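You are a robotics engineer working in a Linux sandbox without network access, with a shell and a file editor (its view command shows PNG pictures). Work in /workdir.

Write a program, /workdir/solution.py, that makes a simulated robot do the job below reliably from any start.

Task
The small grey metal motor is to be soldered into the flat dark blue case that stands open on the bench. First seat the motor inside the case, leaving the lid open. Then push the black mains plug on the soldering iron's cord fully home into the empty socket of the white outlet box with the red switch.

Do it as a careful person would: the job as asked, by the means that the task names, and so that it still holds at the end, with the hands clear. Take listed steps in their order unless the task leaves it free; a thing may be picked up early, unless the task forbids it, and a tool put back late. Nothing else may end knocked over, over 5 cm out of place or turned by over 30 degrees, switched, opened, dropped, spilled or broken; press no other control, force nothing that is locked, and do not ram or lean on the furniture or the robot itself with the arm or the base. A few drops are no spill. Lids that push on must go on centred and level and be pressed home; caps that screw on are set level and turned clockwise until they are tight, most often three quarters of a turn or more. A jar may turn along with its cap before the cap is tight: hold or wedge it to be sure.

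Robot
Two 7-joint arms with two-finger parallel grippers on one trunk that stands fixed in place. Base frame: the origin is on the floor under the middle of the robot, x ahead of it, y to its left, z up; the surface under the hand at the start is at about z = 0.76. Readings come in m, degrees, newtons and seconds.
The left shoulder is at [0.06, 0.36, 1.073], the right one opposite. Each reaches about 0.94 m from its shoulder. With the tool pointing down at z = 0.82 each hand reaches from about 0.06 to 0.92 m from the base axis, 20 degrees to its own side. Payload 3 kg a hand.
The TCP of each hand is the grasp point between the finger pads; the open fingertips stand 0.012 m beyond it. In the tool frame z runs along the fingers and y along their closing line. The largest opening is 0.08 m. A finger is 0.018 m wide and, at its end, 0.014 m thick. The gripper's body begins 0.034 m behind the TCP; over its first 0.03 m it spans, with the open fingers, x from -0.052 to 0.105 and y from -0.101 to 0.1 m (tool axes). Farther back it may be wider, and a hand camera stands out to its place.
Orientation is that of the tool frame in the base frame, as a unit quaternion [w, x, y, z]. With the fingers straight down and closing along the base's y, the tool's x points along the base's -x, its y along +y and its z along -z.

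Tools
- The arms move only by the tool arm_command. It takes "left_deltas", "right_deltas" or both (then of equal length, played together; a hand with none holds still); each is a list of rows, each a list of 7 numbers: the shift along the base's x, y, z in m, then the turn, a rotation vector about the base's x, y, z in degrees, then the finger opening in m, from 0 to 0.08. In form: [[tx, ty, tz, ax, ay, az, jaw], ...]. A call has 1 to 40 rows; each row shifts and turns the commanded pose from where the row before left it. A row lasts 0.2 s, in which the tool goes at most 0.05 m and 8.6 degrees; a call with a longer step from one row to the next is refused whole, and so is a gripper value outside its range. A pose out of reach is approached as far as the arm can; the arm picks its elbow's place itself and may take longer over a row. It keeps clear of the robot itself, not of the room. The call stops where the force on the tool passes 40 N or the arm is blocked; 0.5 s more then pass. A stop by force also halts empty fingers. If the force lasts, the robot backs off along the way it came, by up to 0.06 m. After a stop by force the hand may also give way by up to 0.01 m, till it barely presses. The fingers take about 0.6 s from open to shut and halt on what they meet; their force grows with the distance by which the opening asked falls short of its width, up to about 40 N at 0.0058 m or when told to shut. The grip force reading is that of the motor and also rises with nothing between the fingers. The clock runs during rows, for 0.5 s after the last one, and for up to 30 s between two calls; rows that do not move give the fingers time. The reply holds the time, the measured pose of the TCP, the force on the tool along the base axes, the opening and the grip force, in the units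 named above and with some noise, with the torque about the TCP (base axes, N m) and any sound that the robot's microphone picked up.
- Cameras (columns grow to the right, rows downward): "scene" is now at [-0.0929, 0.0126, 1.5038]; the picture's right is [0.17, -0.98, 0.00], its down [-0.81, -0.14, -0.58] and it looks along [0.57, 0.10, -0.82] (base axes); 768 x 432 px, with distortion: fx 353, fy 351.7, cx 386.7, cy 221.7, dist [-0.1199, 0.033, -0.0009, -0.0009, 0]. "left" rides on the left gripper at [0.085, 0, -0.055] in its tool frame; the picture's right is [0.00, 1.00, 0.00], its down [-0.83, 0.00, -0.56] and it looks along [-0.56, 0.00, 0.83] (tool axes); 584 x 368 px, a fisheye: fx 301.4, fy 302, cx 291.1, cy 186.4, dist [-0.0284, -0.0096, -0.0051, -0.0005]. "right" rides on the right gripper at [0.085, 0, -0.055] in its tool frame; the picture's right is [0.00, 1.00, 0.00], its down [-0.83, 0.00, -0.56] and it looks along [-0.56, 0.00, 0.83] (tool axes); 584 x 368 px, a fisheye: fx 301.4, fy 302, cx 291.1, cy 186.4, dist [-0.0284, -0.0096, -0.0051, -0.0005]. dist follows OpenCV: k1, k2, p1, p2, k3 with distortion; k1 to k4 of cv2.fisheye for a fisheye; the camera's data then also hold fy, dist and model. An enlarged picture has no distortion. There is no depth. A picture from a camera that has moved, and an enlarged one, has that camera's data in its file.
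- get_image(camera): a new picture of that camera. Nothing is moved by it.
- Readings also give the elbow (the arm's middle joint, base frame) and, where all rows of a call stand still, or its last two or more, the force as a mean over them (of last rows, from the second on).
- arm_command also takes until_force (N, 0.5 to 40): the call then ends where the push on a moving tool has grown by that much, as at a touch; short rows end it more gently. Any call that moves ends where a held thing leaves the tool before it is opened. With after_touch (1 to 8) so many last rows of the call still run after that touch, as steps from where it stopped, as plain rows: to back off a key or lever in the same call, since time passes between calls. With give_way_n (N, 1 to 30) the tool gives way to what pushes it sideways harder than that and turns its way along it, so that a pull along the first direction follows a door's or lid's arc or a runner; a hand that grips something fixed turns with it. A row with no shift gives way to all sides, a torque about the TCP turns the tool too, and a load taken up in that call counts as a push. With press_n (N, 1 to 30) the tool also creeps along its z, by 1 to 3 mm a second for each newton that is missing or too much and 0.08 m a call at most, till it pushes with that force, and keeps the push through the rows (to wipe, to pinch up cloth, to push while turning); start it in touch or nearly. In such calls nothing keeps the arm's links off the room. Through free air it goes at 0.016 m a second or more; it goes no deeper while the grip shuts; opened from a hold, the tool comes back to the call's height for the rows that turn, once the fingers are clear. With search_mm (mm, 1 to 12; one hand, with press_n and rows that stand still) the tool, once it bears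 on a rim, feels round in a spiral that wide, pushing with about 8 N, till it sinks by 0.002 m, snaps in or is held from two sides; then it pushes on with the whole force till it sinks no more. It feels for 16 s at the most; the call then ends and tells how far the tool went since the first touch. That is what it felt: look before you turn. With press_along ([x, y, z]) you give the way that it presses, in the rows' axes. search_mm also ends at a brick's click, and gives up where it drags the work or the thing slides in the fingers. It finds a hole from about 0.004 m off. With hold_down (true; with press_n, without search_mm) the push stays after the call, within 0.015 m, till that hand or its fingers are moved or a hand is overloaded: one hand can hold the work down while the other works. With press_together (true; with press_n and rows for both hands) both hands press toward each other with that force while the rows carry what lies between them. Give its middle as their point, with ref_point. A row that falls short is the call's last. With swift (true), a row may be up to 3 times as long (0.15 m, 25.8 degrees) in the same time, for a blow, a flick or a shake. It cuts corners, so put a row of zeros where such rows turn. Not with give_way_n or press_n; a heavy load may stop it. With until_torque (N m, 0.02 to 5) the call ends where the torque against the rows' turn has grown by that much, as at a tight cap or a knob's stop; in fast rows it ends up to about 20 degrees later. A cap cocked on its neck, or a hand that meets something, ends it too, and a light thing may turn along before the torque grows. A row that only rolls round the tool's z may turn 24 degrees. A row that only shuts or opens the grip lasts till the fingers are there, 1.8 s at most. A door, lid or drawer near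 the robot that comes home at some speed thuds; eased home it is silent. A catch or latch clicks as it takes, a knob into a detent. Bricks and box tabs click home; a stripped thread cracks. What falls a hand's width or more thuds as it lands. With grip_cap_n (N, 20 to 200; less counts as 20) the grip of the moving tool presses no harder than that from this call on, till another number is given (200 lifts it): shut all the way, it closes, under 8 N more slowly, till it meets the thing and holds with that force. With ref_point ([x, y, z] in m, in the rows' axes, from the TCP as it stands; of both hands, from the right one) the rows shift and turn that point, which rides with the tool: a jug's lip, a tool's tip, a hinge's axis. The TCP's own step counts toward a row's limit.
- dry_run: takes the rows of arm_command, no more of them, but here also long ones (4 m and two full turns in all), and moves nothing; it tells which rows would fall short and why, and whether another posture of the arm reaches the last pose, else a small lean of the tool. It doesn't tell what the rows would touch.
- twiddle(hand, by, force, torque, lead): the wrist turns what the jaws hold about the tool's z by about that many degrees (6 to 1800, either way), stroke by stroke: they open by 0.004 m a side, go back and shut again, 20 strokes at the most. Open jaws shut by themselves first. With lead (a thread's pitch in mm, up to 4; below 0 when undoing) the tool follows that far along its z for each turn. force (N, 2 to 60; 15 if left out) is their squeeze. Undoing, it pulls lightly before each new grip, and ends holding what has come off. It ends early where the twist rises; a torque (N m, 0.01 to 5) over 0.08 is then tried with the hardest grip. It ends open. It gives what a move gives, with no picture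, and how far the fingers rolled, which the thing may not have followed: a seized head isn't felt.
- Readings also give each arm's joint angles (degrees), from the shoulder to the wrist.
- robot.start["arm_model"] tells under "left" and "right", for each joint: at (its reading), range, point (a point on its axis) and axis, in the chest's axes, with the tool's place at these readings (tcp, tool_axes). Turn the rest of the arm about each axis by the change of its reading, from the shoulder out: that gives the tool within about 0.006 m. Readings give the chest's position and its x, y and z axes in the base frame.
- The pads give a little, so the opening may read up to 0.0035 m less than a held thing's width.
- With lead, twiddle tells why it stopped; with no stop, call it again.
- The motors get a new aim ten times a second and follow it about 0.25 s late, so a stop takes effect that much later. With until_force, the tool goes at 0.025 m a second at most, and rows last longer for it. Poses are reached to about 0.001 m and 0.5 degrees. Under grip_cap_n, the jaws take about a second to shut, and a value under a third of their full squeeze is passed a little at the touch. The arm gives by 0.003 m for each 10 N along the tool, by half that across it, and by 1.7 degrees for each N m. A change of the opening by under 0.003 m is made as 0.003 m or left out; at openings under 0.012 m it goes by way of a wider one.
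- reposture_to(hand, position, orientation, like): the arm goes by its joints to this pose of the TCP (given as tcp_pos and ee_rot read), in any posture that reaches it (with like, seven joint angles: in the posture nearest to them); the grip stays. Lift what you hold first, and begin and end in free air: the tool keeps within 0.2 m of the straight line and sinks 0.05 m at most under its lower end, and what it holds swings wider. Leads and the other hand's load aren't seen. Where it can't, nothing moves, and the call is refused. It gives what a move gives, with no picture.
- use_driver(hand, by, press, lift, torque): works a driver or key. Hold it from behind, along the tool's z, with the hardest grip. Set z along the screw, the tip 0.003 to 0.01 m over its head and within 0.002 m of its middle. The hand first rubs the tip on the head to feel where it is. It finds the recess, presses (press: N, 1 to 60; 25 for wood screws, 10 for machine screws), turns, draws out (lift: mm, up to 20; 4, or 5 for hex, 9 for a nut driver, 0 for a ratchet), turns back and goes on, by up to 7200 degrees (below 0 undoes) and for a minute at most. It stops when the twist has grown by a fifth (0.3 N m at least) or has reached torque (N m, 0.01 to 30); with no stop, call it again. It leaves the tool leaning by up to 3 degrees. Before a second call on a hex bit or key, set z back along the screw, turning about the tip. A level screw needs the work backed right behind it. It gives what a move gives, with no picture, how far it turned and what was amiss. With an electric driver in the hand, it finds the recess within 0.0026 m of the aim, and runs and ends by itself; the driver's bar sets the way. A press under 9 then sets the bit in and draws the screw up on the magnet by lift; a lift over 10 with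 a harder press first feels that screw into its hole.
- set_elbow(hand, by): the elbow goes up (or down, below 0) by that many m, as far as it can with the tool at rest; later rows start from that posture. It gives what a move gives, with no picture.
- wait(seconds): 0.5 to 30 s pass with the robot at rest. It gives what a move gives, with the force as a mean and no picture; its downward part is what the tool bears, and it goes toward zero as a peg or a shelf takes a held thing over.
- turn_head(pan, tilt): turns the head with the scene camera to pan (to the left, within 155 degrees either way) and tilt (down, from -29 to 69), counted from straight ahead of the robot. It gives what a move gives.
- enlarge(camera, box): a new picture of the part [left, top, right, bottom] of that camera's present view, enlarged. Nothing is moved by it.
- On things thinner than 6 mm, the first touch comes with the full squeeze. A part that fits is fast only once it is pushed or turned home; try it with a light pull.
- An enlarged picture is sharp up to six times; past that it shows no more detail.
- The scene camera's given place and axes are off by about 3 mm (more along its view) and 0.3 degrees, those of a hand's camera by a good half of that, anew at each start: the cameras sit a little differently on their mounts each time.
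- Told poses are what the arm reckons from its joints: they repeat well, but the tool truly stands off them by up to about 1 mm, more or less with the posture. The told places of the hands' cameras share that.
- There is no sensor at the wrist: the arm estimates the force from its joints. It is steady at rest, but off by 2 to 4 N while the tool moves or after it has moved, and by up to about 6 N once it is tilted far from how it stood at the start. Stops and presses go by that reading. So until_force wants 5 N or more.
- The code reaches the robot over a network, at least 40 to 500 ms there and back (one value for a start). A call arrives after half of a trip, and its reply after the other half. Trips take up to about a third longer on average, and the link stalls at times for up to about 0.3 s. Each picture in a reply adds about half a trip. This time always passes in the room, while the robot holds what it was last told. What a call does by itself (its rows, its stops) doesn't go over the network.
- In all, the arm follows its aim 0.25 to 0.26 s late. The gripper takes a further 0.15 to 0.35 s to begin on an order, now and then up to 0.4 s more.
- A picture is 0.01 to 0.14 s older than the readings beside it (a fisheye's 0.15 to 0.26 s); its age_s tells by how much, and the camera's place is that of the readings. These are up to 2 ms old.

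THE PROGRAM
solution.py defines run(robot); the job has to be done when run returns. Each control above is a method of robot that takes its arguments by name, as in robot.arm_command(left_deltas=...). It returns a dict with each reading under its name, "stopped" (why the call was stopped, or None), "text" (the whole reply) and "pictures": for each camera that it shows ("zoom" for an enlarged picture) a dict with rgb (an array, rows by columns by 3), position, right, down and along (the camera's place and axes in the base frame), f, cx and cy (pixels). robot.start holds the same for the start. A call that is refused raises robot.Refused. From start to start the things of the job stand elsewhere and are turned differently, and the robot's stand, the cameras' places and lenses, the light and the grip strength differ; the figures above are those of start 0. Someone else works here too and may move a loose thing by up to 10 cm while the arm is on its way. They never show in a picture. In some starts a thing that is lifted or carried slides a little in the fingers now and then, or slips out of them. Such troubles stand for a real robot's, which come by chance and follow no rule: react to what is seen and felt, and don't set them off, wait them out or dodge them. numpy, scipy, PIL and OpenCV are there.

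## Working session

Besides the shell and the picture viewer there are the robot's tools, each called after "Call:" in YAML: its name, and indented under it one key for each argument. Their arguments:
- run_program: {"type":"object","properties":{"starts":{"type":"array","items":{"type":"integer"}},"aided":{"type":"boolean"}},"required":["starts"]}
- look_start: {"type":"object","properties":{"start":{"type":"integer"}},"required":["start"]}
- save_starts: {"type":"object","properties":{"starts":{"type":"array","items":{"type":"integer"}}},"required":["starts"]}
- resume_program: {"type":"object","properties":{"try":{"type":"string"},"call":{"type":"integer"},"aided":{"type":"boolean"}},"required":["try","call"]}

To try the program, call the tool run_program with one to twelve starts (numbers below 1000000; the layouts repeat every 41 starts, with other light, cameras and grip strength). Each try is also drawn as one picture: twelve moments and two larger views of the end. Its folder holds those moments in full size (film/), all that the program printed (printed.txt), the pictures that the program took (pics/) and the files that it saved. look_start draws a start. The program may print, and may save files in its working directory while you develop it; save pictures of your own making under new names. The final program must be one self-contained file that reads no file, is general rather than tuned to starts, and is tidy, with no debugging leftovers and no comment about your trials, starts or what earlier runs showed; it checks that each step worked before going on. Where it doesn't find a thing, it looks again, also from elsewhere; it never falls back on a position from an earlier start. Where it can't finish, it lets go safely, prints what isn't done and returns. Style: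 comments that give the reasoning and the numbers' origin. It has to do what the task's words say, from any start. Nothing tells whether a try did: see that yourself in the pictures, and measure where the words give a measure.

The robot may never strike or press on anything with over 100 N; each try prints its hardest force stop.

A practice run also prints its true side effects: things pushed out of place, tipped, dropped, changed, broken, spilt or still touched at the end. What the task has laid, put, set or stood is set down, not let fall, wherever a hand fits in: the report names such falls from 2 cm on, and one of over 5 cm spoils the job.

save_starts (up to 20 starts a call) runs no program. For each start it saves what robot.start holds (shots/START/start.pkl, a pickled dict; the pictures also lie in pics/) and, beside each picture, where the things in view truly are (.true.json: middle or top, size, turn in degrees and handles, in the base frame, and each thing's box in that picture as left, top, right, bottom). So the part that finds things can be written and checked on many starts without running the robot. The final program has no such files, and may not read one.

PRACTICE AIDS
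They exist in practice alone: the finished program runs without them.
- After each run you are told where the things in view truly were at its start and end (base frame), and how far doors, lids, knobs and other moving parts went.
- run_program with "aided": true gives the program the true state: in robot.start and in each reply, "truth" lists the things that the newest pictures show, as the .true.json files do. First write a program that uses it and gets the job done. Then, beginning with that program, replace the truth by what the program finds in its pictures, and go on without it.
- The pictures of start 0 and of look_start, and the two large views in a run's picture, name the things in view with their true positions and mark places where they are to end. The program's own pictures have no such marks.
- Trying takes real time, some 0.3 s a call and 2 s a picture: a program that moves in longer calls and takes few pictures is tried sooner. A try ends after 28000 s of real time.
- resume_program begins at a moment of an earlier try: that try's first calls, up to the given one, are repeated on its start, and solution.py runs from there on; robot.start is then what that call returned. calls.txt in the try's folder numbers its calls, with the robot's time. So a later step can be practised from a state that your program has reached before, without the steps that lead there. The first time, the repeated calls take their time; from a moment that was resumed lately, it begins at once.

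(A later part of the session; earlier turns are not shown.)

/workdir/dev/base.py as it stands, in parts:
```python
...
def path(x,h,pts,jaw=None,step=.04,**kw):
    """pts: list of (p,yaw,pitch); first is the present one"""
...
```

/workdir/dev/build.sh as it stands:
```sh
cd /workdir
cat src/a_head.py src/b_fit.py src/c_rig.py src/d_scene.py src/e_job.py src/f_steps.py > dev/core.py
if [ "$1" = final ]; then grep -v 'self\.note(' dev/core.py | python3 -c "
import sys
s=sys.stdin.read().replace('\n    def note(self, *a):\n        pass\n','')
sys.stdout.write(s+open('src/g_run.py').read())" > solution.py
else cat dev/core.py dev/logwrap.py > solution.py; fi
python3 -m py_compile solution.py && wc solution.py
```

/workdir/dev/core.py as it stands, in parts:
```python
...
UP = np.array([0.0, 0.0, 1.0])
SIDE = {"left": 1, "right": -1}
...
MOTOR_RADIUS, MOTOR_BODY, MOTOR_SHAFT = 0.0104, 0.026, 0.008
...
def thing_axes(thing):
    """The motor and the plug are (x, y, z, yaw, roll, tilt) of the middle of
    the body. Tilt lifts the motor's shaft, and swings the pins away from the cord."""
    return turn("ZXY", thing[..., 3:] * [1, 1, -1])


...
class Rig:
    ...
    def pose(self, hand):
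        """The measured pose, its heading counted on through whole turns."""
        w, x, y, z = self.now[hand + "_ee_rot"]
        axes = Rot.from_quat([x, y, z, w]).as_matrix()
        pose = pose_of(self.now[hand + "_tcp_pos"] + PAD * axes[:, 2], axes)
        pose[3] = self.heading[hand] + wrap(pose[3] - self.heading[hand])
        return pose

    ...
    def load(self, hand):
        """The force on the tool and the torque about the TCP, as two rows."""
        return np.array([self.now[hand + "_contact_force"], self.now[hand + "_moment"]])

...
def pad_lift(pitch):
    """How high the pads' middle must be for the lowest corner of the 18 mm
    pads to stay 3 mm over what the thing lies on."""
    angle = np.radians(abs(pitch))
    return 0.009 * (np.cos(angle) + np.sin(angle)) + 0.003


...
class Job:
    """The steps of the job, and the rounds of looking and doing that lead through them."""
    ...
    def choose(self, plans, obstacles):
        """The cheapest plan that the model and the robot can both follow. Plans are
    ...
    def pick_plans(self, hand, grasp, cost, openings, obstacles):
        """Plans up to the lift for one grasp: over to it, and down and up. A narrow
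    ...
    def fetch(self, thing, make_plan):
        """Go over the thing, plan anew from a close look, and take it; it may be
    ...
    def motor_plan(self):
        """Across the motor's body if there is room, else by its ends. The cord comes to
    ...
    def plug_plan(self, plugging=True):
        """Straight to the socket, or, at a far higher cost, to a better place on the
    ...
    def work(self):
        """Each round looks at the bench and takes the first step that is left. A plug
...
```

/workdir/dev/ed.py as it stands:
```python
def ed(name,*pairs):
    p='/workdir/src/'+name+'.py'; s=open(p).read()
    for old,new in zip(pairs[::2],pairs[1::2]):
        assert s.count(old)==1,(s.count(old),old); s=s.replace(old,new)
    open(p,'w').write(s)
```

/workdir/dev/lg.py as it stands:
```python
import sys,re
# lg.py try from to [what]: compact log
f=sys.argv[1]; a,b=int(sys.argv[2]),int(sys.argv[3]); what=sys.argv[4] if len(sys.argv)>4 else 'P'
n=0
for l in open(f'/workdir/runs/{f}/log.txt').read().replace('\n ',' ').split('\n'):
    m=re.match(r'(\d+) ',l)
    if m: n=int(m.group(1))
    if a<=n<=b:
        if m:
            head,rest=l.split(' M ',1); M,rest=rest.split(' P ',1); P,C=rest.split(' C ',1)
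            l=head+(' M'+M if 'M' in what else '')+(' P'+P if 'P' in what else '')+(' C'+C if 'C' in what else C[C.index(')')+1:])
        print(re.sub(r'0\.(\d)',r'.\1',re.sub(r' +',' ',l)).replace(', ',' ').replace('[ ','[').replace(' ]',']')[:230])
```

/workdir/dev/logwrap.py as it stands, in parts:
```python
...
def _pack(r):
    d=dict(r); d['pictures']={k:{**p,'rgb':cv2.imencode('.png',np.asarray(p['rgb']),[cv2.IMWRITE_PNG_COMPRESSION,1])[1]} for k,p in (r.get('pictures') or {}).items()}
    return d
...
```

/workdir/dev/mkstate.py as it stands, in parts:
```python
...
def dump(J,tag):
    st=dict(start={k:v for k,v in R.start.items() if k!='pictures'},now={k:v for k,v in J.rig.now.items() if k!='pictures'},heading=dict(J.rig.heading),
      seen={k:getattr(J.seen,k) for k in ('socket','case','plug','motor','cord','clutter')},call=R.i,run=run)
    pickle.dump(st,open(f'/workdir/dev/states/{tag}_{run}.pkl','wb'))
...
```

Call:
resume_program:
  try: "045_start280"
  call: 177
  aided: true

```text
start 280: the program ran to its end; ended at 303 s after 0 calls; force stops 0; side effects: plastic case was pushed out of place; iron plug is still touched; picture: runs/047_start280/film.png
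truly, at the start (base frame, m): small motor middle [0.475, 0.347, 0.77], turned -59.0 degrees; flat bit case middle [0.751, 0.132, 0.768], turned -64.0 degrees; soldering iron plug middle [0.644, 0.173, 0.781], turned 26.0 degrees; socket middle [0.935, 0.09, 0.79], turned -90.0 degrees; blue bottle cap middle [0.8, -0.245, 0.871], turned -90.0 degrees; white solvent dish middle [0.64, -0.24, 0.777], turned -90.0 degrees; steel parts dish middle [0.72, -0.13, 0.77], turned -90.0 degrees; alcohol bottle middle [0.8, -0.245, 0.818], turned -90.0 degrees; large screwdriver middle [0.76, 0.385, 0.771], turned -15.0 degrees; soldering iron cord middle [0.677, 0.321, 0.767]; spliced stiff wire middle [0.822, -0.144, 0.763], turned -82.0 degrees; bit case lid middle [0.732, 0.171, 0.816], turned to 95.0 degrees (shut 0.0, open 95.0); test lamp middle [0.89, -0.095, 0.784], turned -85.0 degrees; nipper handle middle [0.766, 0.39, 0.778], turned to 29.8 degrees (shut 0.0, open 30.0); wire nippers middle [0.758, 0.437, 0.767], turned 5.0 degrees; small screwdriver middle [0.783, 0.342, 0.767], turned -18.0 degrees
truly, at the end (base frame, m): small motor middle [0.768, 0.171, 0.775], turned -97.0 degrees; flat bit case middle [0.738, 0.184, 0.768], turned -105.0 degrees; soldering iron plug middle [0.884, 0.061, 0.832], turned -90.0 degrees; socket middle [0.935, 0.09, 0.79], turned -90.0 degrees; bench outlet switch middle [0.936, 0.024, 0.796], turned to -12.0 degrees (shut -12.0, open 12.0); blue bottle cap middle [0.8, -0.245, 0.871], turned -90.0 degrees; test lamp middle [0.89, -0.095, 0.784], turned -85.0 degrees; bit case lid middle [0.749, 0.227, 0.816], turned to 95.0 degrees (shut 0.0, open 95.0); alcohol bottle middle [0.8, -0.245, 0.818], turned -90.0 degrees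; spliced stiff wire middle [0.822, -0.144, 0.763], turned -82.0 degrees; red shrink sleeve middle [1.121, -0.235, 0.881], turned 0.0 degrees; yellow shrink sleeve middle [1.121, -0.255, 0.881], turned 0.0 degrees; sleeves drawer middle [1.139, -0.245, 0.889], slid to 0.0 (shut 0.0, open 0.105); steel parts dish middle [0.72, -0.13, 0.77], turned -90.0 degrees; salvage drawer middle [1.139, -0.158, 0.889], slid to 0.0 (shut 0.0, open 0.105); black bit tray middle [0.972, 0.287, 0.772], turned -93.0 degrees
truly, parts that move: bit case lid turns from 0 (shut) to 95 (open) degrees: 95 at the start, 94.5 to 95 on the way, 95 at the end; nipper handle turns from 0 (shut) to 30 (open) degrees: 29.8 at the start, 29.8 to 29.8 on the way, 29.8 at the end; bench outlet switch turns from -12 (shut) to 12 (open) degrees: -12 at the start, -12 to -12 on the way, -12 at the end; tweezer leaf turns from 0 (shut) to 3 (open) degrees: 3.2 at the start, 3.2 to 3.2 on the way, 3.2 at the end; cells drawer slides from 0 (shut) to 105 (open) mm: 0 at the start, 0 to 0 on the way, 0 at the end; capacitors drawer slides from 0 (shut) to 105 (open) mm: 0 at the start, 0 to 0 on the way, 0 at the end; stand solder reel turns from -720 (shut) to 720 (open) degrees: 0 at the start, 0 to 0 on the way, 0 at the end; sleeves drawer slides from 0 (shut) to 105 (open) mm: 0 at the start, 0 to 0 on the way, 0 at the end
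clock: 303.2
left_tcp_pos: [0.8712, 0.0612, 0.8505]
left_ee_rot: [0.002, 0.916, 0.003, 0.401]
left_contact_force: [-0.2, -1.5, 0.4]
left_moment: [-0.03, 0.17, 0.1]
left_finger_gap: 0.0335
left_gripper_force: 22.8
left_joint angles: [-131.7, -74.8, 138.9, 65.6, 39.3, 9.2, -167.7]
left_elbow: [0.314, 0.1561, 1.0959]
right_tcp_pos: [0.9077, -0.2128, 0.9934]
right_ee_rot: [-0.232, 0.857, -0.445, 0.117]
right_contact_force: [0.7, 1.2, 0.4]
right_moment: [-0.03, 0.09, 0.01]
right_finger_gap: 0.08
right_gripper_force: 0.0
right_joint angles: [11.2, 53.0, -5.5, 57.7, 25.3, 44.6, -130.5]
right_elbow: [0.3581, -0.3089, 1.1969]
left joints allow a turn about the tool's z of: [90.0, -300.0]
chest position: [0.0002, 0.0, 1.073]
chest axes: [[1.0, 0.0, -0.0001], [0.0, 1.0, 0.0], [0.0001, 0.0, 1.0]]
head pan, tilt: [-0.1, 46.0]
[('flat bit case', [0.738, 0.184, 0.768], -105.0, None), ('bit case lid', [0.749, 0.227, 0.816], None, 95.0)]
```

```bash
cd /workdir && cp solution.py dev/probe.py && cat dev/probe.py && cp dev/final_042.py solution.py && wc -l solution.py && ls runs | tail -5 && cat src/c_rig.py
```

```text
def run(robot):
    s = robot.start
    print(s["text"][:900])
    print([(t["name"], t["centre"], t.get("yaw"), t.get("now")) for t in s.get("truth", []) if "case" in t["name"]])
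1813 solution.py
045_start121
045_start280
046_start118
046_start280
047_start280
# --------------------------------------------------------------- the robot

class Rig:
    """The robot's controls in terms of poses and routes."""

    def __init__(self, robot):
        self.robot = robot
        self.now = robot.start
        chest = np.array(robot.start["chest position"])
        self.models = {h: ArmModel(robot.start["arm_model"][h], chest, side) for h, side in SIDE.items()}
        self.heading = {h: 180.0 * side for h, side in SIDE.items()}
        self.jaw = dict.fromkeys(SIDE, 0.08)
        self.aim = {h: self.pose(h) for h in SIDE}       # the commanded poses
        self.snapped = False

    def call(self, control, **arguments):
        try:
            reply = getattr(self.robot, control)(**arguments)
        except self.robot.Refused as refusal:
            raise Setback(f"{control} was refused: {refusal}") from None
        if "left_tcp_pos" in reply:
            self.now = reply
        self.snapped |= "snap" in reply["text"]
        return reply

    def pose(self, hand):
        """The measured pose, its heading counted on through whole turns."""
        w, x, y, z = self.now[hand + "_ee_rot"]
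        axes = Rot.from_quat([x, y, z, w]).as_matrix()
        pose = pose_of(self.now[hand + "_tcp_pos"] + PAD * axes[:, 2], axes)
        pose[3] = self.heading[hand] + wrap(pose[3] - self.heading[hand])
        return pose

    def joints(self, hand):
        return np.array(self.now[hand + "_joint angles"])

    def load(self, hand):
        """The force on the tool and the torque about the TCP, as two rows."""
        return np.array([self.now[hand + "_contact_force"], self.now[hand + "_moment"]])

    def gap(self, hand):
        return self.now[hand + "_finger_gap"]

    def rows(self, hand, poses):
        axes = tool_axes(poses)
        turns = np.degrees(Rot.from_matrix(axes[1:] @ axes[:-1].swapaxes(1, 2)).as_rotvec())
        return np.c_[np.diff(tool_point(poses), axis=0), turns, np.full(len(turns), self.jaw[hand])].tolist()

    def move(self, hand, route, speed=0.2, touch=None):
        """Follow the route from the measured pose, which also takes out what the
        last move fell short. With touch (N), stop at a contact and say so. A row
        lasts 0.2 s and may turn 8.6 degrees; a call takes 40 of them."""
        route = [self.pose(hand), *route]
        poses = np.r_[[route[0]], sample(route, 0.2 * speed, min(7.0, 60 * speed))]
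        for first in range(0, len(poses) - 1, 40):
            part = poses[first:first + 41]
            limit = {"until_force": touch} if touch else {}
            reply = self.call("arm_command", **{hand + "_deltas": self.rows(hand, part)}, **limit)
            self.heading[hand] = (part[:, 3].min() + part[:, 3].max()) / 2
            reached = self.pose(hand)
            self.heading[hand], self.aim[hand] = reached[3], reached
            if touch and "as much as was asked" in (reply["stopped"] or ""):
                return True
            if reply["stopped"]:
                raise Setback(reply["stopped"])
            if np.linalg.norm((reached - part[-1]) * [1, 1, 1, 0.003, 0.003, 0.003]) > 0.02:
                raise Setback("the hand fell short of its goal")
        return False

    def settle(self, hand, pose):
        """Go to the pose, and correct until it is met within half a millimetre."""
        for _ in range(3):
            self.move(hand, [pose, pose], speed=0.04)
            if np.linalg.norm((self.pose(hand) - pose)[:3]) < 0.0005:
                break

    def nudge(self, hand, change):
        """Change the commanded pose slowly, in contact, and wait for the force."""
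        goal = self.aim[hand] + change
        poses = np.r_[[self.aim[hand]], sample([self.aim[hand], goal], 0.003, 1.0), [goal, goal]]
        reply = self.call("arm_command", **{hand + "_deltas": self.rows(hand, poses)})
        self.aim[hand] = self.pose(hand) if reply["stopped"] else goal

    def unload(self, hand):
        """Take the commanded pose back to where the hand is. A hand that lets
        go while it presses would leap onto what lies under it."""
        for _ in range(3):
            give = self.pose(hand) - self.aim[hand]
            if np.linalg.norm(give[:3]) < 0.0015:
                break
            self.nudge(hand, give)

    def grip(self, hand, opening, force=200):
        self.jaw[hand] = opening
        self.call("arm_command", **{hand + "_deltas": [[0] * 6 + [opening]]}, grip_cap_n=force)
        return self.gap(hand)

    def swing(self, hand, pose):
        """Go to a pose by the joints, which also unwinds the arm."""
        x, y, z, w = Rot.from_matrix(tool_axes(pose)).as_quat()
        self.call("reposture_to", hand=hand, position=tool_point(pose).tolist(), orientation=[w, x, y, z],
                  like=self.models[hand].posture(pose).tolist())
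        self.heading[hand], self.aim[hand] = pose[3], pose

    def can_follow(self, hand, route):
        """The robot's own word on a route; it also knows where its body is."""
        route = [self.pose(hand), *route]
        poses = np.r_[[route[0]], sample(route, 0.3, 45)]
        reply = self.call("dry_run", **{hand + "_deltas": self.rows(hand, poses)[:40]})
        return "would fall short" not in reply["text"]

    def picture(self, camera):
        return self.call("get_image", camera=camera)["pictures"][camera]
```

```bash
cd /workdir && cat > solution.py <<'E'
def run(robot):
    s = robot.start
    print([l for l in s["text"].split("\n") if not l.startswith(("right", "chest", "head", "left_ee", "left joints"))])
    print([(t["name"], t["centre"], t.get("yaw"), t.get("now")) for t in s.get("truth", []) if "case" in t["name"]])
E
cp solution.py dev/probe.py; ls runs/047_start280; tail -3 runs/047_start280/calls.txt
```

```text
calls.txt
film
film.png
printed.txt
solution.py
175 299.7 s enlarge
176 301.6 s arm_command
177 303.2 s arm_command
```

Call:
resume_program:
  try: "045_start280"
  call: 199
  aided: true

```text
start 280: the program ran to its end; ended at 334 s after 0 calls; force stops 1, the hardest at 51 N; side effects: plastic case was pushed out of place; iron plug is still touched; picture: runs/048_start280/film.png
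truly, at the start (base frame, m): small motor middle [0.475, 0.347, 0.77], turned -59.0 degrees; flat bit case middle [0.751, 0.132, 0.768], turned -64.0 degrees; soldering iron plug middle [0.644, 0.173, 0.781], turned 26.0 degrees; socket middle [0.935, 0.09, 0.79], turned -90.0 degrees; blue bottle cap middle [0.8, -0.245, 0.871], turned -90.0 degrees; white solvent dish middle [0.64, -0.24, 0.777], turned -90.0 degrees; steel parts dish middle [0.72, -0.13, 0.77], turned -90.0 degrees; alcohol bottle middle [0.8, -0.245, 0.818], turned -90.0 degrees; large screwdriver middle [0.76, 0.385, 0.771], turned -15.0 degrees; soldering iron cord middle [0.677, 0.321, 0.767]; spliced stiff wire middle [0.822, -0.144, 0.763], turned -82.0 degrees; bit case lid middle [0.732, 0.171, 0.816], turned to 95.0 degrees (shut 0.0, open 95.0); test lamp middle [0.89, -0.095, 0.784], turned -85.0 degrees; nipper handle middle [0.766, 0.39, 0.778], turned to 29.8 degrees (shut 0.0, open 30.0); wire nippers middle [0.758, 0.437, 0.767], turned 5.0 degrees; small screwdriver middle [0.783, 0.342, 0.767], turned -18.0 degrees
truly, at the end (base frame, m): small motor middle [0.768, 0.171, 0.775], turned -97.0 degrees; flat bit case middle [0.738, 0.184, 0.768], turned -105.0 degrees; soldering iron plug middle [0.935, 0.09, 0.804], turned -90.0 degrees; socket middle [0.935, 0.09, 0.79], turned -90.0 degrees; bench outlet switch middle [0.936, 0.024, 0.796], turned to -12.0 degrees (shut -12.0, open 12.0); blue bottle cap middle [0.8, -0.245, 0.871], turned -90.0 degrees; test lamp middle [0.89, -0.095, 0.784], turned -85.0 degrees; rusty old soldering tip middle [0.986, 0.276, 0.767], turned -145.0 degrees; black bit tray middle [0.972, 0.287, 0.772], turned -93.0 degrees; worn soldering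 tip middle [0.954, 0.292, 0.767], turned -113.0 degrees; worn soldering tip middle [0.984, 0.286, 0.767], turned -143.0 degrees; alcohol bottle middle [0.8, -0.245, 0.818], turned -90.0 degrees; bit case lid middle [0.749, 0.227, 0.816], turned to 95.0 degrees (shut 0.0, open 95.0); soldering iron stand middle [1.078, 0.253, 0.803], turned -82.0 degrees; red shrink sleeve middle [1.121, -0.235, 0.881], turned 0.0 degrees; stand solder reel middle [1.08, 0.275, 0.812], turned to 0.0 degrees (shut -720.0, open 720.0)
truly, parts that move: bit case lid turns from 0 (shut) to 95 (open) degrees: 95 at the start, 95 to 95 on the way, 95 at the end; nipper handle turns from 0 (shut) to 30 (open) degrees: 29.8 at the start, 29.8 to 29.8 on the way, 29.8 at the end; bench outlet switch turns from -12 (shut) to 12 (open) degrees: -12 at the start, -12 to -12 on the way, -12 at the end; sleeves drawer slides from 0 (shut) to 105 (open) mm: 0 at the start, 0 to 0 on the way, 0 at the end; salvage drawer slides from 0 (shut) to 105 (open) mm: 0 at the start, 0 to 0 on the way, 0 at the end; stand solder reel turns from -720 (shut) to 720 (open) degrees: 0 at the start, 0 to 0 on the way, 0 at the end
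['clock: 333.9', 'left_tcp_pos: [0.9235, 0.0898, 0.8235]', 'left_contact_force: [-1.2, -1.3, 2.9]', 'left_mean force: [-1.33, -1.32, 2.37]', 'left_moment: [0.1, 0.2, 0.34]', 'left_finger_gap: 0.0333', 'left_gripper_force: 42.5', 'left_joint angles: [-144.8, -91.7, 132.1, 36.5, 35.3, 14.8, -157.5]', 'left_elbow: [0.3519, 0.229, 1.0088]', 'stops so far: 1, the hardest at 51 N']
[('flat bit case', [0.738, 0.184, 0.768], -105.0, None), ('bit case lid', [0.749, 0.227, 0.816], None, 95.0)]
```

```bash
cd /workdir && cp dev/probe.py solution.py && cat solution.py
```

```text
def run(robot):
    s = robot.start
    print([l for l in s["text"].split("\n") if not l.startswith(("right", "chest", "head", "left_ee", "left joints"))])
    print([(t["name"], t["centre"], t.get("yaw"), t.get("now")) for t in s.get("truth", []) if "case" in t["name"]])
```

Call:
resume_program:
  try: "045_start280"
  call: 197

```text
start 280: the program ran to its end; ended at 331 s after 0 calls; force stops 1, the hardest at 51 N; side effects: plastic case was pushed out of place; iron plug is still touched; picture: runs/049_start280/film.png
truly, at the start (base frame, m): small motor middle [0.475, 0.347, 0.77], turned -59.0 degrees; flat bit case middle [0.751, 0.132, 0.768], turned -64.0 degrees; soldering iron plug middle [0.644, 0.173, 0.781], turned 26.0 degrees; socket middle [0.935, 0.09, 0.79], turned -90.0 degrees; blue bottle cap middle [0.8, -0.245, 0.871], turned -90.0 degrees; white solvent dish middle [0.64, -0.24, 0.777], turned -90.0 degrees; steel parts dish middle [0.72, -0.13, 0.77], turned -90.0 degrees; alcohol bottle middle [0.8, -0.245, 0.818], turned -90.0 degrees; large screwdriver middle [0.76, 0.385, 0.771], turned -15.0 degrees; soldering iron cord middle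 [0.677, 0.321, 0.767]; spliced stiff wire middle [0.822, -0.144, 0.763], turned -82.0 degrees; bit case lid middle [0.732, 0.171, 0.816], turned to 95.0 degrees (shut 0.0, open 95.0); test lamp middle [0.89, -0.095, 0.784], turned -85.0 degrees; nipper handle middle [0.766, 0.39, 0.778], turned to 29.8 degrees (shut 0.0, open 30.0); wire nippers middle [0.758, 0.437, 0.767], turned 5.0 degrees; small screwdriver middle [0.783, 0.342, 0.767], turned -18.0 degrees
truly, at the end (base frame, m): small motor middle [0.768, 0.171, 0.775], turned -97.0 degrees; flat bit case middle [0.738, 0.184, 0.768], turned -105.0 degrees; soldering iron plug middle [0.935, 0.09, 0.804], turned -90.0 degrees; socket middle [0.935, 0.09, 0.79], turned -90.0 degrees; bench outlet switch middle [0.936, 0.024, 0.796], turned to -12.0 degrees (shut -12.0, open 12.0); blue bottle cap middle [0.8, -0.245, 0.871], turned -90.0 degrees; test lamp middle [0.89, -0.095, 0.784], turned -85.0 degrees; rusty old soldering tip middle [0.986, 0.276, 0.767], turned -145.0 degrees; black bit tray middle [0.972, 0.287, 0.772], turned -93.0 degrees; worn soldering tip middle [0.954, 0.292, 0.767], turned -113.0 degrees; worn soldering tip middle [0.984, 0.286, 0.767], turned -143.0 degrees; alcohol bottle middle [0.8, -0.245, 0.818], turned -90.0 degrees; bit case lid middle [0.749, 0.227, 0.816], turned to 95.0 degrees (shut 0.0, open 95.0); soldering iron stand middle [1.078, 0.253, 0.803], turned -82.0 degrees; stand solder reel middle [1.08, 0.275, 0.812], turned to 0.0 degrees (shut -720.0, open 720.0); red shrink sleeve middle [1.121, -0.235, 0.881], turned 0.0 degrees
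truly, parts that move: bit case lid turns from 0 (shut) to 95 (open) degrees: 95 at the start, 95 to 95 on the way, 95 at the end; nipper handle turns from 0 (shut) to 30 (open) degrees: 29.8 at the start, 29.8 to 29.8 on the way, 29.8 at the end; bench outlet switch turns from -12 (shut) to 12 (open) degrees: -12 at the start, -12 to -12 on the way, -12 at the end; sleeves drawer slides from 0 (shut) to 105 (open) mm: 0 at the start, 0 to 0 on the way, 0 at the end; salvage drawer slides from 0 (shut) to 105 (open) mm: 0 at the start, 0 to 0 on the way, 0 at the end; stand solder reel turns from -720 (shut) to 720 (open) degrees: 0 at the start, 0 to 0 on the way, 0 at the end
['clock: 330.4', 'left_tcp_pos: [0.9236, 0.0898, 0.8235]', 'left_contact_force: [-9.0, 3.1, 9.8]', 'left_mean force: [-9.15, 3.19, 9.82]', 'left_moment: [0.04, 0.39, 0.27]', 'left_finger_gap: 0.0333', 'left_gripper_force: 42.6', 'left_joint angles: [-145.2, -92.0, 131.8, 35.6, 35.0, 15.5, -157.0]', 'left_elbow: [0.3529, 0.231, 1.0068]', 'stops so far: 1, the hardest at 51 N']
[]
```

```bash
cd /workdir && cp dev/final_042.py solution.py && wc -l solution.py
```

```text
1813 solution.py
```

```bash
cd /workdir && cp dev/probe.py solution.py && python3 - <<'E'
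import cv2, numpy as np
d='runs/045_start118/pics/'
names=['061_zoom','068_zoom','069_zoom','070_zoom','082_zoom','087_left']
ims=[]
for n in names:
    im=cv2.resize(cv2.imread(d+n+'.png'),(400,280))
    cv2.putText(im,n,(5,20),0,0.6,(0,255,255),2); ims.append(im)
cv2.imwrite('/tmp/a.png',np.vstack([np.hstack(ims[i:i+3]) for i in range(0,len(ims),3)]))
E
grep -n -E "^MOTOR|^CASE|^BENCH|^PAD|^LID" src/a_head.py src/b_fit.py; grep -n -A12 "^def thing_axes" src/*.py; grep -n -A22 "^def convex_parts" src/*.py
```

```text
src/a_head.py:21:BENCH = 0.76                # the bench top, as the task gives it
src/a_head.py:26:MOTOR_RADIUS, MOTOR_BODY, MOTOR_SHAFT = 0.0104, 0.026, 0.008
src/a_head.py:27:MOTOR = np.array([MOTOR_BODY, 2 * MOTOR_RADIUS, 2 * MOTOR_RADIUS])
src/a_head.py:28:CASE = np.array([0.078, 0.118, 0.017])      # the hinge runs along its -x edge
src/a_head.py:29:CASE_WALL, CASE_FLOOR = 0.002, 0.0045
src/a_head.py:30:LID, LID_OPEN = np.r_[CASE[:2], CASE_WALL], 95.0
src/a_head.py:41:PAD = 0.004                 # the middle of the pads lies this far past the TCP
src/a_head.py:161:def thing_axes(thing):
src/a_head.py-162-    """The motor and the plug are (x, y, z, yaw, roll, tilt) of the middle of
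src/a_head.py-163-    the body. Tilt lifts the motor's shaft, and swings the pins away from the cord."""
src/a_head.py-164-    return turn("ZXY", thing[..., 3:] * [1, 1, -1])
src/a_head.py-165-
src/a_head.py-166-
src/a_head.py-167-# ------------------------------------------------------- the arm as a model
src/a_head.py-168-
src/a_head.py-169-class ArmModel:
src/a_head.py-170-    """Kinematics from robot.start["arm_model"], for many postures at once."""
src/a_head.py-171-
src/a_head.py-172-    def __init__(self, model, chest, side):
src/a_head.py-173-        self.side = side
src/b_fit.py:104:def convex_parts(thing, poses):
src/b_fit.py-105-    """The corners of each part of a thing, in each of the poses."""
src/b_fit.py-106-    if thing == "case":
src/b_fit.py-107-        tray, lid = corners(CASE, UP * CASE[2] / 2), corners(LID)
src/b_fit.py-108-        return [np.array([on_case(case, tray) for case in poses]), np.array([on_lid(case, lid) for case in poses])]
src/b_fit.py-109-    return [poses[:, None, :3] + part @ thing_axes(poses).swapaxes(1, 2) for part in RIGID_PARTS[thing]]
src/b_fit.py-110-
src/b_fit.py-111-
src/b_fit.py-112-def outline(parts, eye, step):
src/b_fit.py-113-    """Points along the outline of the parts as seen from the eye, in each of the
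src/b_fit.py-114-    poses, and the outward normals there. The first pose picks the points."""
src/b_fit.py-115-    pieces, cones = [], []
src/b_fit.py-116-    for part in parts:
src/b_fit.py-117-        middle, rays = part[0].mean(0), part[0] - eye
src/b_fit.py-118-        ahead, *across = np.linalg.svd([middle - eye])[2]
src/b_fit.py-119-        flat = rays @ np.transpose(across) / (rays @ ahead)[:, None]
src/b_fit.py-120-        hull = cv2.convexHull(flat.astype(np.float32), returnPoints=False)[:, 0]
src/b_fit.py-121-        ring = part[:, np.r_[hull, hull[0]]]
src/b_fit.py-122-        sides = np.diff(ring, axis=1)
src/b_fit.py-123-        normals = np.cross(sides[0], unit(rays[hull]))
src/b_fit.py-124-        ends = np.r_[0, np.cumsum(np.linalg.norm(normals, axis=1))]
src/b_fit.py-125-        normals = unit(normals) * np.sign((normals @ (eye - middle)).sum())
src/b_fit.py-126-        side, share = np.divmod(np.interp(np.arange(0, ends[-1], step), ends, np.arange(len(ends))), 1)
```

Call:
resume_program:
  try: "045_start280"
  call: 193

```text
start 280: the program ran to its end; ended at 325 s after 0 calls; force stops 0; side effects: plastic case was pushed out of place; iron plug is still touched; picture: runs/050_start280/film.png
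truly, at the start (base frame, m): small motor middle [0.475, 0.347, 0.77], turned -59.0 degrees; flat bit case middle [0.751, 0.132, 0.768], turned -64.0 degrees; soldering iron plug middle [0.644, 0.173, 0.781], turned 26.0 degrees; socket middle [0.935, 0.09, 0.79], turned -90.0 degrees; blue bottle cap middle [0.8, -0.245, 0.871], turned -90.0 degrees; white solvent dish middle [0.64, -0.24, 0.777], turned -90.0 degrees; steel parts dish middle [0.72, -0.13, 0.77], turned -90.0 degrees; alcohol bottle middle [0.8, -0.245, 0.818], turned -90.0 degrees; large screwdriver middle [0.76, 0.385, 0.771], turned -15.0 degrees; soldering iron cord middle [0.677, 0.321, 0.767]; spliced stiff wire middle [0.822, -0.144, 0.763], turned -82.0 degrees; bit case lid middle [0.732, 0.171, 0.816], turned to 95.0 degrees (shut 0.0, open 95.0); test lamp middle [0.89, -0.095, 0.784], turned -85.0 degrees; nipper handle middle [0.766, 0.39, 0.778], turned to 29.8 degrees (shut 0.0, open 30.0); wire nippers middle [0.758, 0.437, 0.767], turned 5.0 degrees; small screwdriver middle [0.783, 0.342, 0.767], turned -18.0 degrees
truly, at the end (base frame, m): small motor middle [0.768, 0.171, 0.775], turned -97.0 degrees; flat bit case middle [0.738, 0.184, 0.768], turned -105.0 degrees; soldering iron plug middle [0.935, 0.09, 0.81], turned -90.0 degrees; socket middle [0.935, 0.09, 0.79], turned -90.0 degrees; bench outlet switch middle [0.936, 0.024, 0.796], turned to -12.0 degrees (shut -12.0, open 12.0); blue bottle cap middle [0.8, -0.245, 0.871], turned -90.0 degrees; test lamp middle [0.89, -0.095, 0.784], turned -85.0 degrees; rusty old soldering tip middle [0.986, 0.276, 0.767], turned -145.0 degrees; black bit tray middle [0.972, 0.287, 0.772], turned -93.0 degrees; alcohol bottle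 middle [0.8, -0.245, 0.818], turned -90.0 degrees; worn soldering tip middle [0.954, 0.292, 0.767], turned -113.0 degrees; worn soldering tip middle [0.984, 0.286, 0.767], turned -143.0 degrees; bit case lid middle [0.749, 0.227, 0.816], turned to 95.0 degrees (shut 0.0, open 95.0); soldering iron stand middle [1.078, 0.253, 0.803], turned -82.0 degrees; red shrink sleeve middle [1.121, -0.235, 0.881], turned 0.0 degrees; stand solder reel middle [1.08, 0.275, 0.812], turned to 0.0 degrees (shut -720.0, open 720.0)
truly, parts that move: bit case lid turns from 0 (shut) to 95 (open) degrees: 95 at the start, 95 to 95 on the way, 95 at the end; nipper handle turns from 0 (shut) to 30 (open) degrees: 29.8 at the start, 29.8 to 29.8 on the way, 29.8 at the end; bench outlet switch turns from -12 (shut) to 12 (open) degrees: -12 at the start, -12 to -12 on the way, -12 at the end; sleeves drawer slides from 0 (shut) to 105 (open) mm: 0 at the start, 0 to 0 on the way, 0 at the end; salvage drawer slides from 0 (shut) to 105 (open) mm: 0 at the start, 0 to 0 on the way, 0 at the end; stand solder reel turns from -720 (shut) to 720 (open) degrees: 0 at the start, 0 to 0 on the way, 0 at the end
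['clock: 324.5', 'left_tcp_pos: [0.9233, 0.0899, 0.8294]', 'left_contact_force: [1.3, -1.4, 11.1]', 'left_mean force: [1.31, -1.4, 10.97]', 'left_moment: [0.14, 0.32, 0.26]', 'left_finger_gap: 0.0333', 'left_gripper_force: 42.5', 'left_joint angles: [-144.0, -90.4, 132.7, 38.6, 35.9, 14.0, -158.7]', 'left_elbow: [0.3509, 0.223, 1.0148]']
[]
```

```bash
cd /workdir && cp dev/final_042.py solution.py && wc -l solution.py
```

```text
1813 solution.py
```

View /tmp/a.png

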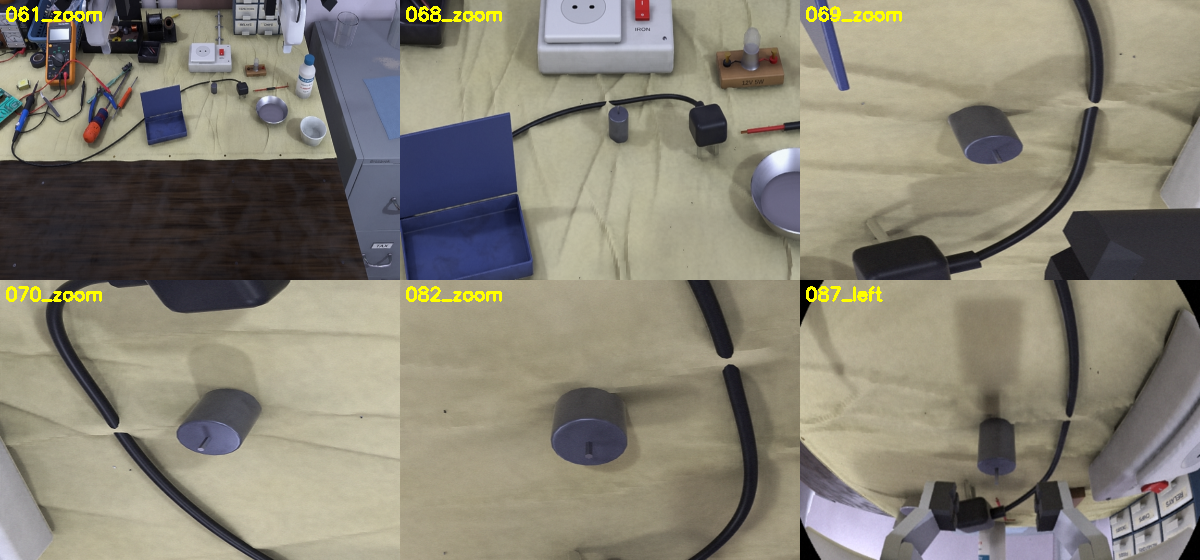

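```bash
cd /workdir && cp -r src dev/src_bak3 && python3 - <<'E'
import sys; sys.path.insert(0,'/workdir/dev')
from ed import ed
ed('f_steps',
'''        self.motor_laid = self.plug_pushed = False

''','''        self.layings_left = 3   # after these, a motor on its end is seated as it stands
        self.motor_laid = self.plug_pushed = False

''',
'''    def seat_motor(self):
''','''    def laying_plan(self):
        """To lay down a motor that has landed on its end: the hand takes it pitched one way and
        lets it go pitched the other way. Its body falls on its side from a tilt of 39 degrees."""
        motor = self.seen.motor
        for soft in (("clutter", "plug", "cord"), ("clutter", "plug"), ("plug",)):
            obstacles, plans = self.seen.obstacles(*soft), []
            for hand, heading, (pitch, release) in itertools.product(SIDE, range(0, 360, 30), ((45, -30), (-30, 45))):
                grasp = np.r_[motor[:3] + UP * (pad_lift(pitch) - MOTOR_BODY / 2), heading, pitch, 0]
                picks = self.pick_plans(hand, grasp, -0.5 * SIDE[hand] * motor[1], (0.04, 0.03), obstacles)
                plans += [pick._replace(aside=release) for pick in picks]
            if plan := self.choose(plans, obstacles):
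                return plan
        return None

    def seat_motor(self):
''',
'''            plan = self.fetch("plug", lambda: self.plug_plan(plugging=False))
        else:
''','''            plan = self.fetch("plug", lambda: self.plug_plan(plugging=False))
        elif self.seen.motor_on_end() and self.layings_left:
            self.layings_left -= 1
            plan = self.fetch("motor", lambda: self.laying_plan() or self.motor_plan())
        else:
''',
'self.seat_motor: 10,','self.seat_motor: 12,')
ed('d_scene',
'''    def plug_by_motor(self):
''','''    def motor_on_end(self):
        return abs(thing_axes(self.motor)[2, 0]) > np.sin(np.radians(45))

    def plug_by_motor(self):
''')
E
cat > dev/exp6.py <<'E'
def run(robot):
    st=pickle.load(open('/workdir/runs/046_start118/rec.pkl','rb'))[2]
    robot.start['arm_model']=st['arm_model']; robot.start.setdefault('truth',[])
    pickle.dump(('start',{},_pack(robot.start)),REC)
    J=Job(robot); J.rig.heading={'left':90,'right':-90}
    J.rig.aim={h:J.rig.pose(h) for h in SIDE}
    def stop(): raise KeyboardInterrupt
    J.plug_in=stop
    try: J.work()
    except KeyboardInterrupt: print('motor done')
    except Exception: print('CRASH',traceback.format_exc()[-600:])
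E
bash dev/build.sh && cat dev/exp6.py >> solution.py && diff -r src dev/src_bak3 | grep -c '^<'
```

```text
  1918  12483 103037 solution.py
22
```

Call:
resume_program:
  try: "045_start118"
  call: 45
  aided: true

```text
start 118: the program ran to its end; ended at 177 s after 62 calls; force stops 0; side effects: none; picture: runs/051_start118/film.png
truly, at the start (base frame, m): small motor middle [0.702, 0.054, 0.77], turned 128.0 degrees; flat bit case middle [0.618, 0.149, 0.768], turned -166.0 degrees; soldering iron plug middle [0.733, -0.091, 0.781], turned 103.0 degrees; socket middle [0.885, 0.04, 0.79], turned -90.0 degrees; bit case lid middle [0.661, 0.16, 0.816], turned to 95.0 degrees (shut 0.0, open 95.0); large screwdriver middle [0.71, 0.335, 0.771], turned -15.0 degrees; blue bottle cap middle [0.75, -0.295, 0.871], turned -90.0 degrees; soldering iron cord middle [0.642, 0.255, 0.764]; nipper handle middle [0.715, 0.34, 0.778], turned to 29.8 degrees (shut 0.0, open 30.0); white solvent dish middle [0.59, -0.29, 0.777], turned -90.0 degrees; small screwdriver middle [0.733, 0.292, 0.767], turned -18.0 degrees; wire nippers middle [0.708, 0.387, 0.767], turned 5.0 degrees; steel parts dish middle [0.67, -0.18, 0.77], turned -90.0 degrees; red test probe middle [0.77, 0.369, 0.77], turned -137.0 degrees; alcohol bottle middle [0.75, -0.295, 0.818], turned -90.0 degrees; old toothbrush middle [0.793, 0.354, 0.767], turned -37.0 degrees
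truly, at the end (base frame, m): small motor middle [0.616, 0.149, 0.781], turned 15.0 degrees; flat bit case middle [0.618, 0.149, 0.768], turned -166.0 degrees; soldering iron plug middle [0.733, -0.091, 0.781], turned 103.0 degrees; socket middle [0.885, 0.04, 0.79], turned -90.0 degrees; bit case lid middle [0.661, 0.16, 0.816], turned to 95.0 degrees (shut 0.0, open 95.0); blue bottle cap middle [0.75, -0.295, 0.871], turned -90.0 degrees; soldering iron cord middle [0.642, 0.255, 0.764]; steel parts dish middle [0.67, -0.18, 0.77], turned -90.0 degrees; large screwdriver middle [0.71, 0.335, 0.771], turned -15.0 degrees; white solvent dish middle [0.59, -0.29, 0.777], turned -90.0 degrees; nipper handle middle [0.715, 0.34, 0.778], turned to 29.8 degrees (shut 0.0, open 30.0); alcohol bottle middle [0.75, -0.295, 0.818], turned -90.0 degrees; small screwdriver middle [0.733, 0.292, 0.767], turned -18.0 degrees; spliced stiff wire middle [0.772, -0.194, 0.763], turned -82.0 degrees; wire nippers middle [0.708, 0.387, 0.767], turned 5.0 degrees; red test probe middle [0.77, 0.369, 0.77], turned -137.0 degrees
truly, parts that move: bit case lid turns from 0 (shut) to 95 (open) degrees: 95 at the start, 95 to 95 on the way, 95 at the end; nipper handle turns from 0 (shut) to 30 (open) degrees: 29.8 at the start, 29.8 to 29.8 on the way, 29.8 at the end; tweezer leaf turns from 0 (shut) to 3 (open) degrees: 3.2 at the start, 3.2 to 3.2 on the way, 3.2 at the end; iron temperature wheel turns from -125 (shut) to 125 (open) degrees: 25 at the start, 25 to 25 on the way, 25 at the end; bench outlet switch turns from -12 (shut) to 12 (open) degrees: -12 at the start, -12 to -12 on the way, -12 at the end
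motor done
```

```bash
cd /workdir && cp dev/final_042.py solution.py && R=$(ls runs | tail -1) && echo $R && python3 dev/lg.py $R 0 200 M | grep -v "best_fit" | cut -c1-190 | head -90
```

```text
051_start118
2 87.7 r [.3611 -.5598 1.0793] [-114.7 -2.3 -0.] [.5 -.6 .3] .0795 M([.755 .001 .777] 71.0 90) 95.0 
4 91.7 l [.3601 .5597 1.0804] [1.148e+02 -1.970e+01 1.000e-01] [2.4 -2.7 -.8] .08 M([.755 .001 .777] 71.0 90) 95.0 
# find_socket [.6 5.3 .0] yaw .4 .2s
9 98.3 l [.6058 .2552 1.0487] [9.3 -0. -.2] [-.8 -1. -.2] .08 M([.755 .001 .777] 71.0 90) 95.0 
11 102.5 r [.6046 -.1641 1.0503] [-9.1 .2 .4] [.9 .7 -1.7] .0795 M([.755 .001 .777] 71.0 90) 95.0 
# survey missing None socket [.5 -.4 .0] yaw .0 | M [1.6 -.8 -.7] yaw -176.7 tilt 91/90 | P [.6 -.9 .2] yaw .6 tilt -0,11/11 | clutter 4967 cord 2374 5.8s
# survey ended 6.0s
28 118.3 r [.3595 -.561 1.0795] [-114.7 -2.2 -.3] [1.1 .6 .4] .0795 M([.755 .001 .777] 71.0 90) 95.0 
30 122.4 l [.3602 .5603 1.081] [114.7 -2.1 -0.] [-.1 -2.2 -.4] .08 M([.755 .001 .777] 71.0 90) 95.0 
# choose none .0s
# choose none .1s
# choose none .1s
# choose none .0s
# choose left 1.16 .04 [74. -10.] [195. -20.] aside None 1.5s
32 13.7 l [.7575 .0047 .9099] [74.5 -9.9 0.] [1.6 -1.7 0.] .08 M([.755 .001 .777] 71.0 90) 95.0 
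# check motor match .99 seen .084 shift 4.7 known-err [1.6 -.8 -.7] yaw -176.7 tilt 91/90
# choose none .0s
# choose none .0s
# choose none .0s
# choose none .0s
# choose left .97 .04 [82. -20.] [195. -20.] aside None .3s
36 135.4 l [.7563 .0044 .8663] [82.2 -19.9 .3] [1.7 -1.3 0.] .04 M([.755 .001 .777] 71.0 90) 95.0 
37 137.3 l [.7556 .0056 .8059] [82.2 -2.3 -.2] [3. -2.8 2.8] .04 M([.755 .001 .777] 71.0 90) 95.0 
# check motor match .93 seen .102 shift 5.8 known-err [.5 .0 -1.0] yaw -168.8 tilt 92/90
# check case match .00 seen .000 shift .0 known-err [.6 -.2] yaw .6 lid 95.8/95.0
39 139.7 l [.7565 .0043 .7765] [82.3 -19.8 -.1] [1.2 -1.9 1.6] .04 M([.755 .001 .777] 71.0 90) 95.0 
40 142.3 l [.7566 .0047 .7764] [81.9 -19.7 -.1] [-.1 0. .6] .02 M([.756 .001 .777] -22.0 90) 95.0 
41 144.3 l [.7554 .0046 .8658] [82. -19.9 .3] [1.3 -2.3 -1.3] .02 M([.754 .001 .866] -1.0 90) 95.0 
42 15.2 l [.5772 .1379 .8904] [194.6 -2.1 -.3] [.6 -2.5 -.8] .02 M([.581 .139 .891] -119.0 90) 95.0 
# check case match .59 seen .642 shift 3.7 known-err [.6 -.2] yaw .6 lid 95.8/95.0
44 152.8 l [.6012 .145 .8063] [194.8 -2.3 .2] [-1. -3.5 -.5] .02 M([.605 .146 .807] -177.0 89) 95.0 
# check case match .74 seen .354 shift 3.8 known-err [.6 -.2] yaw .6 lid 95.8/95.0
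46 156.1 l [.6124 .1465 .7802] [194.7 -19.9 0.] [-.7 -2. 1.6] .02 M([.616 .148 .781] -12.0 90) 95.0 stopped in row 8 (left hand): the force 
47 157.5 l [.6124 .1476 .7803] [194.7 -19.9 0.] [-2.3 -2.6 .3] .0319 M([.616 .149 .781] 15.0 90) 95.0 
48 16.3 l [.576 .1373 .9087] [194.7 -19.9 0.] [-.9 -2.1 -.7] .0319 M([.616 .149 .781] 15.0 90) 95.0 
# seat_motor ended 4.8s
50 165.6 l [.6065 .2495 1.0503] [90. -.2 0.] [.3 -1.1 -.4] .08 M([.616 .149 .781] 15.0 90) 95.0 
52 169.8 r [.6049 -.1704 1.0497] [-90. .1 .1] [.7 -.4 -.9] .0795 M([.616 .149 .781] 15.0 90) 95.0 
# survey missing None socket [.5 -.4 .0] yaw .0 | M [-.2 -.2 .1] yaw 56.2 tilt 96/90 | P [.5 -.8 .1] yaw .6 tilt -0,10/11 | clutter 5040 cord 2319 4.3s
# survey ended 4.3s
```

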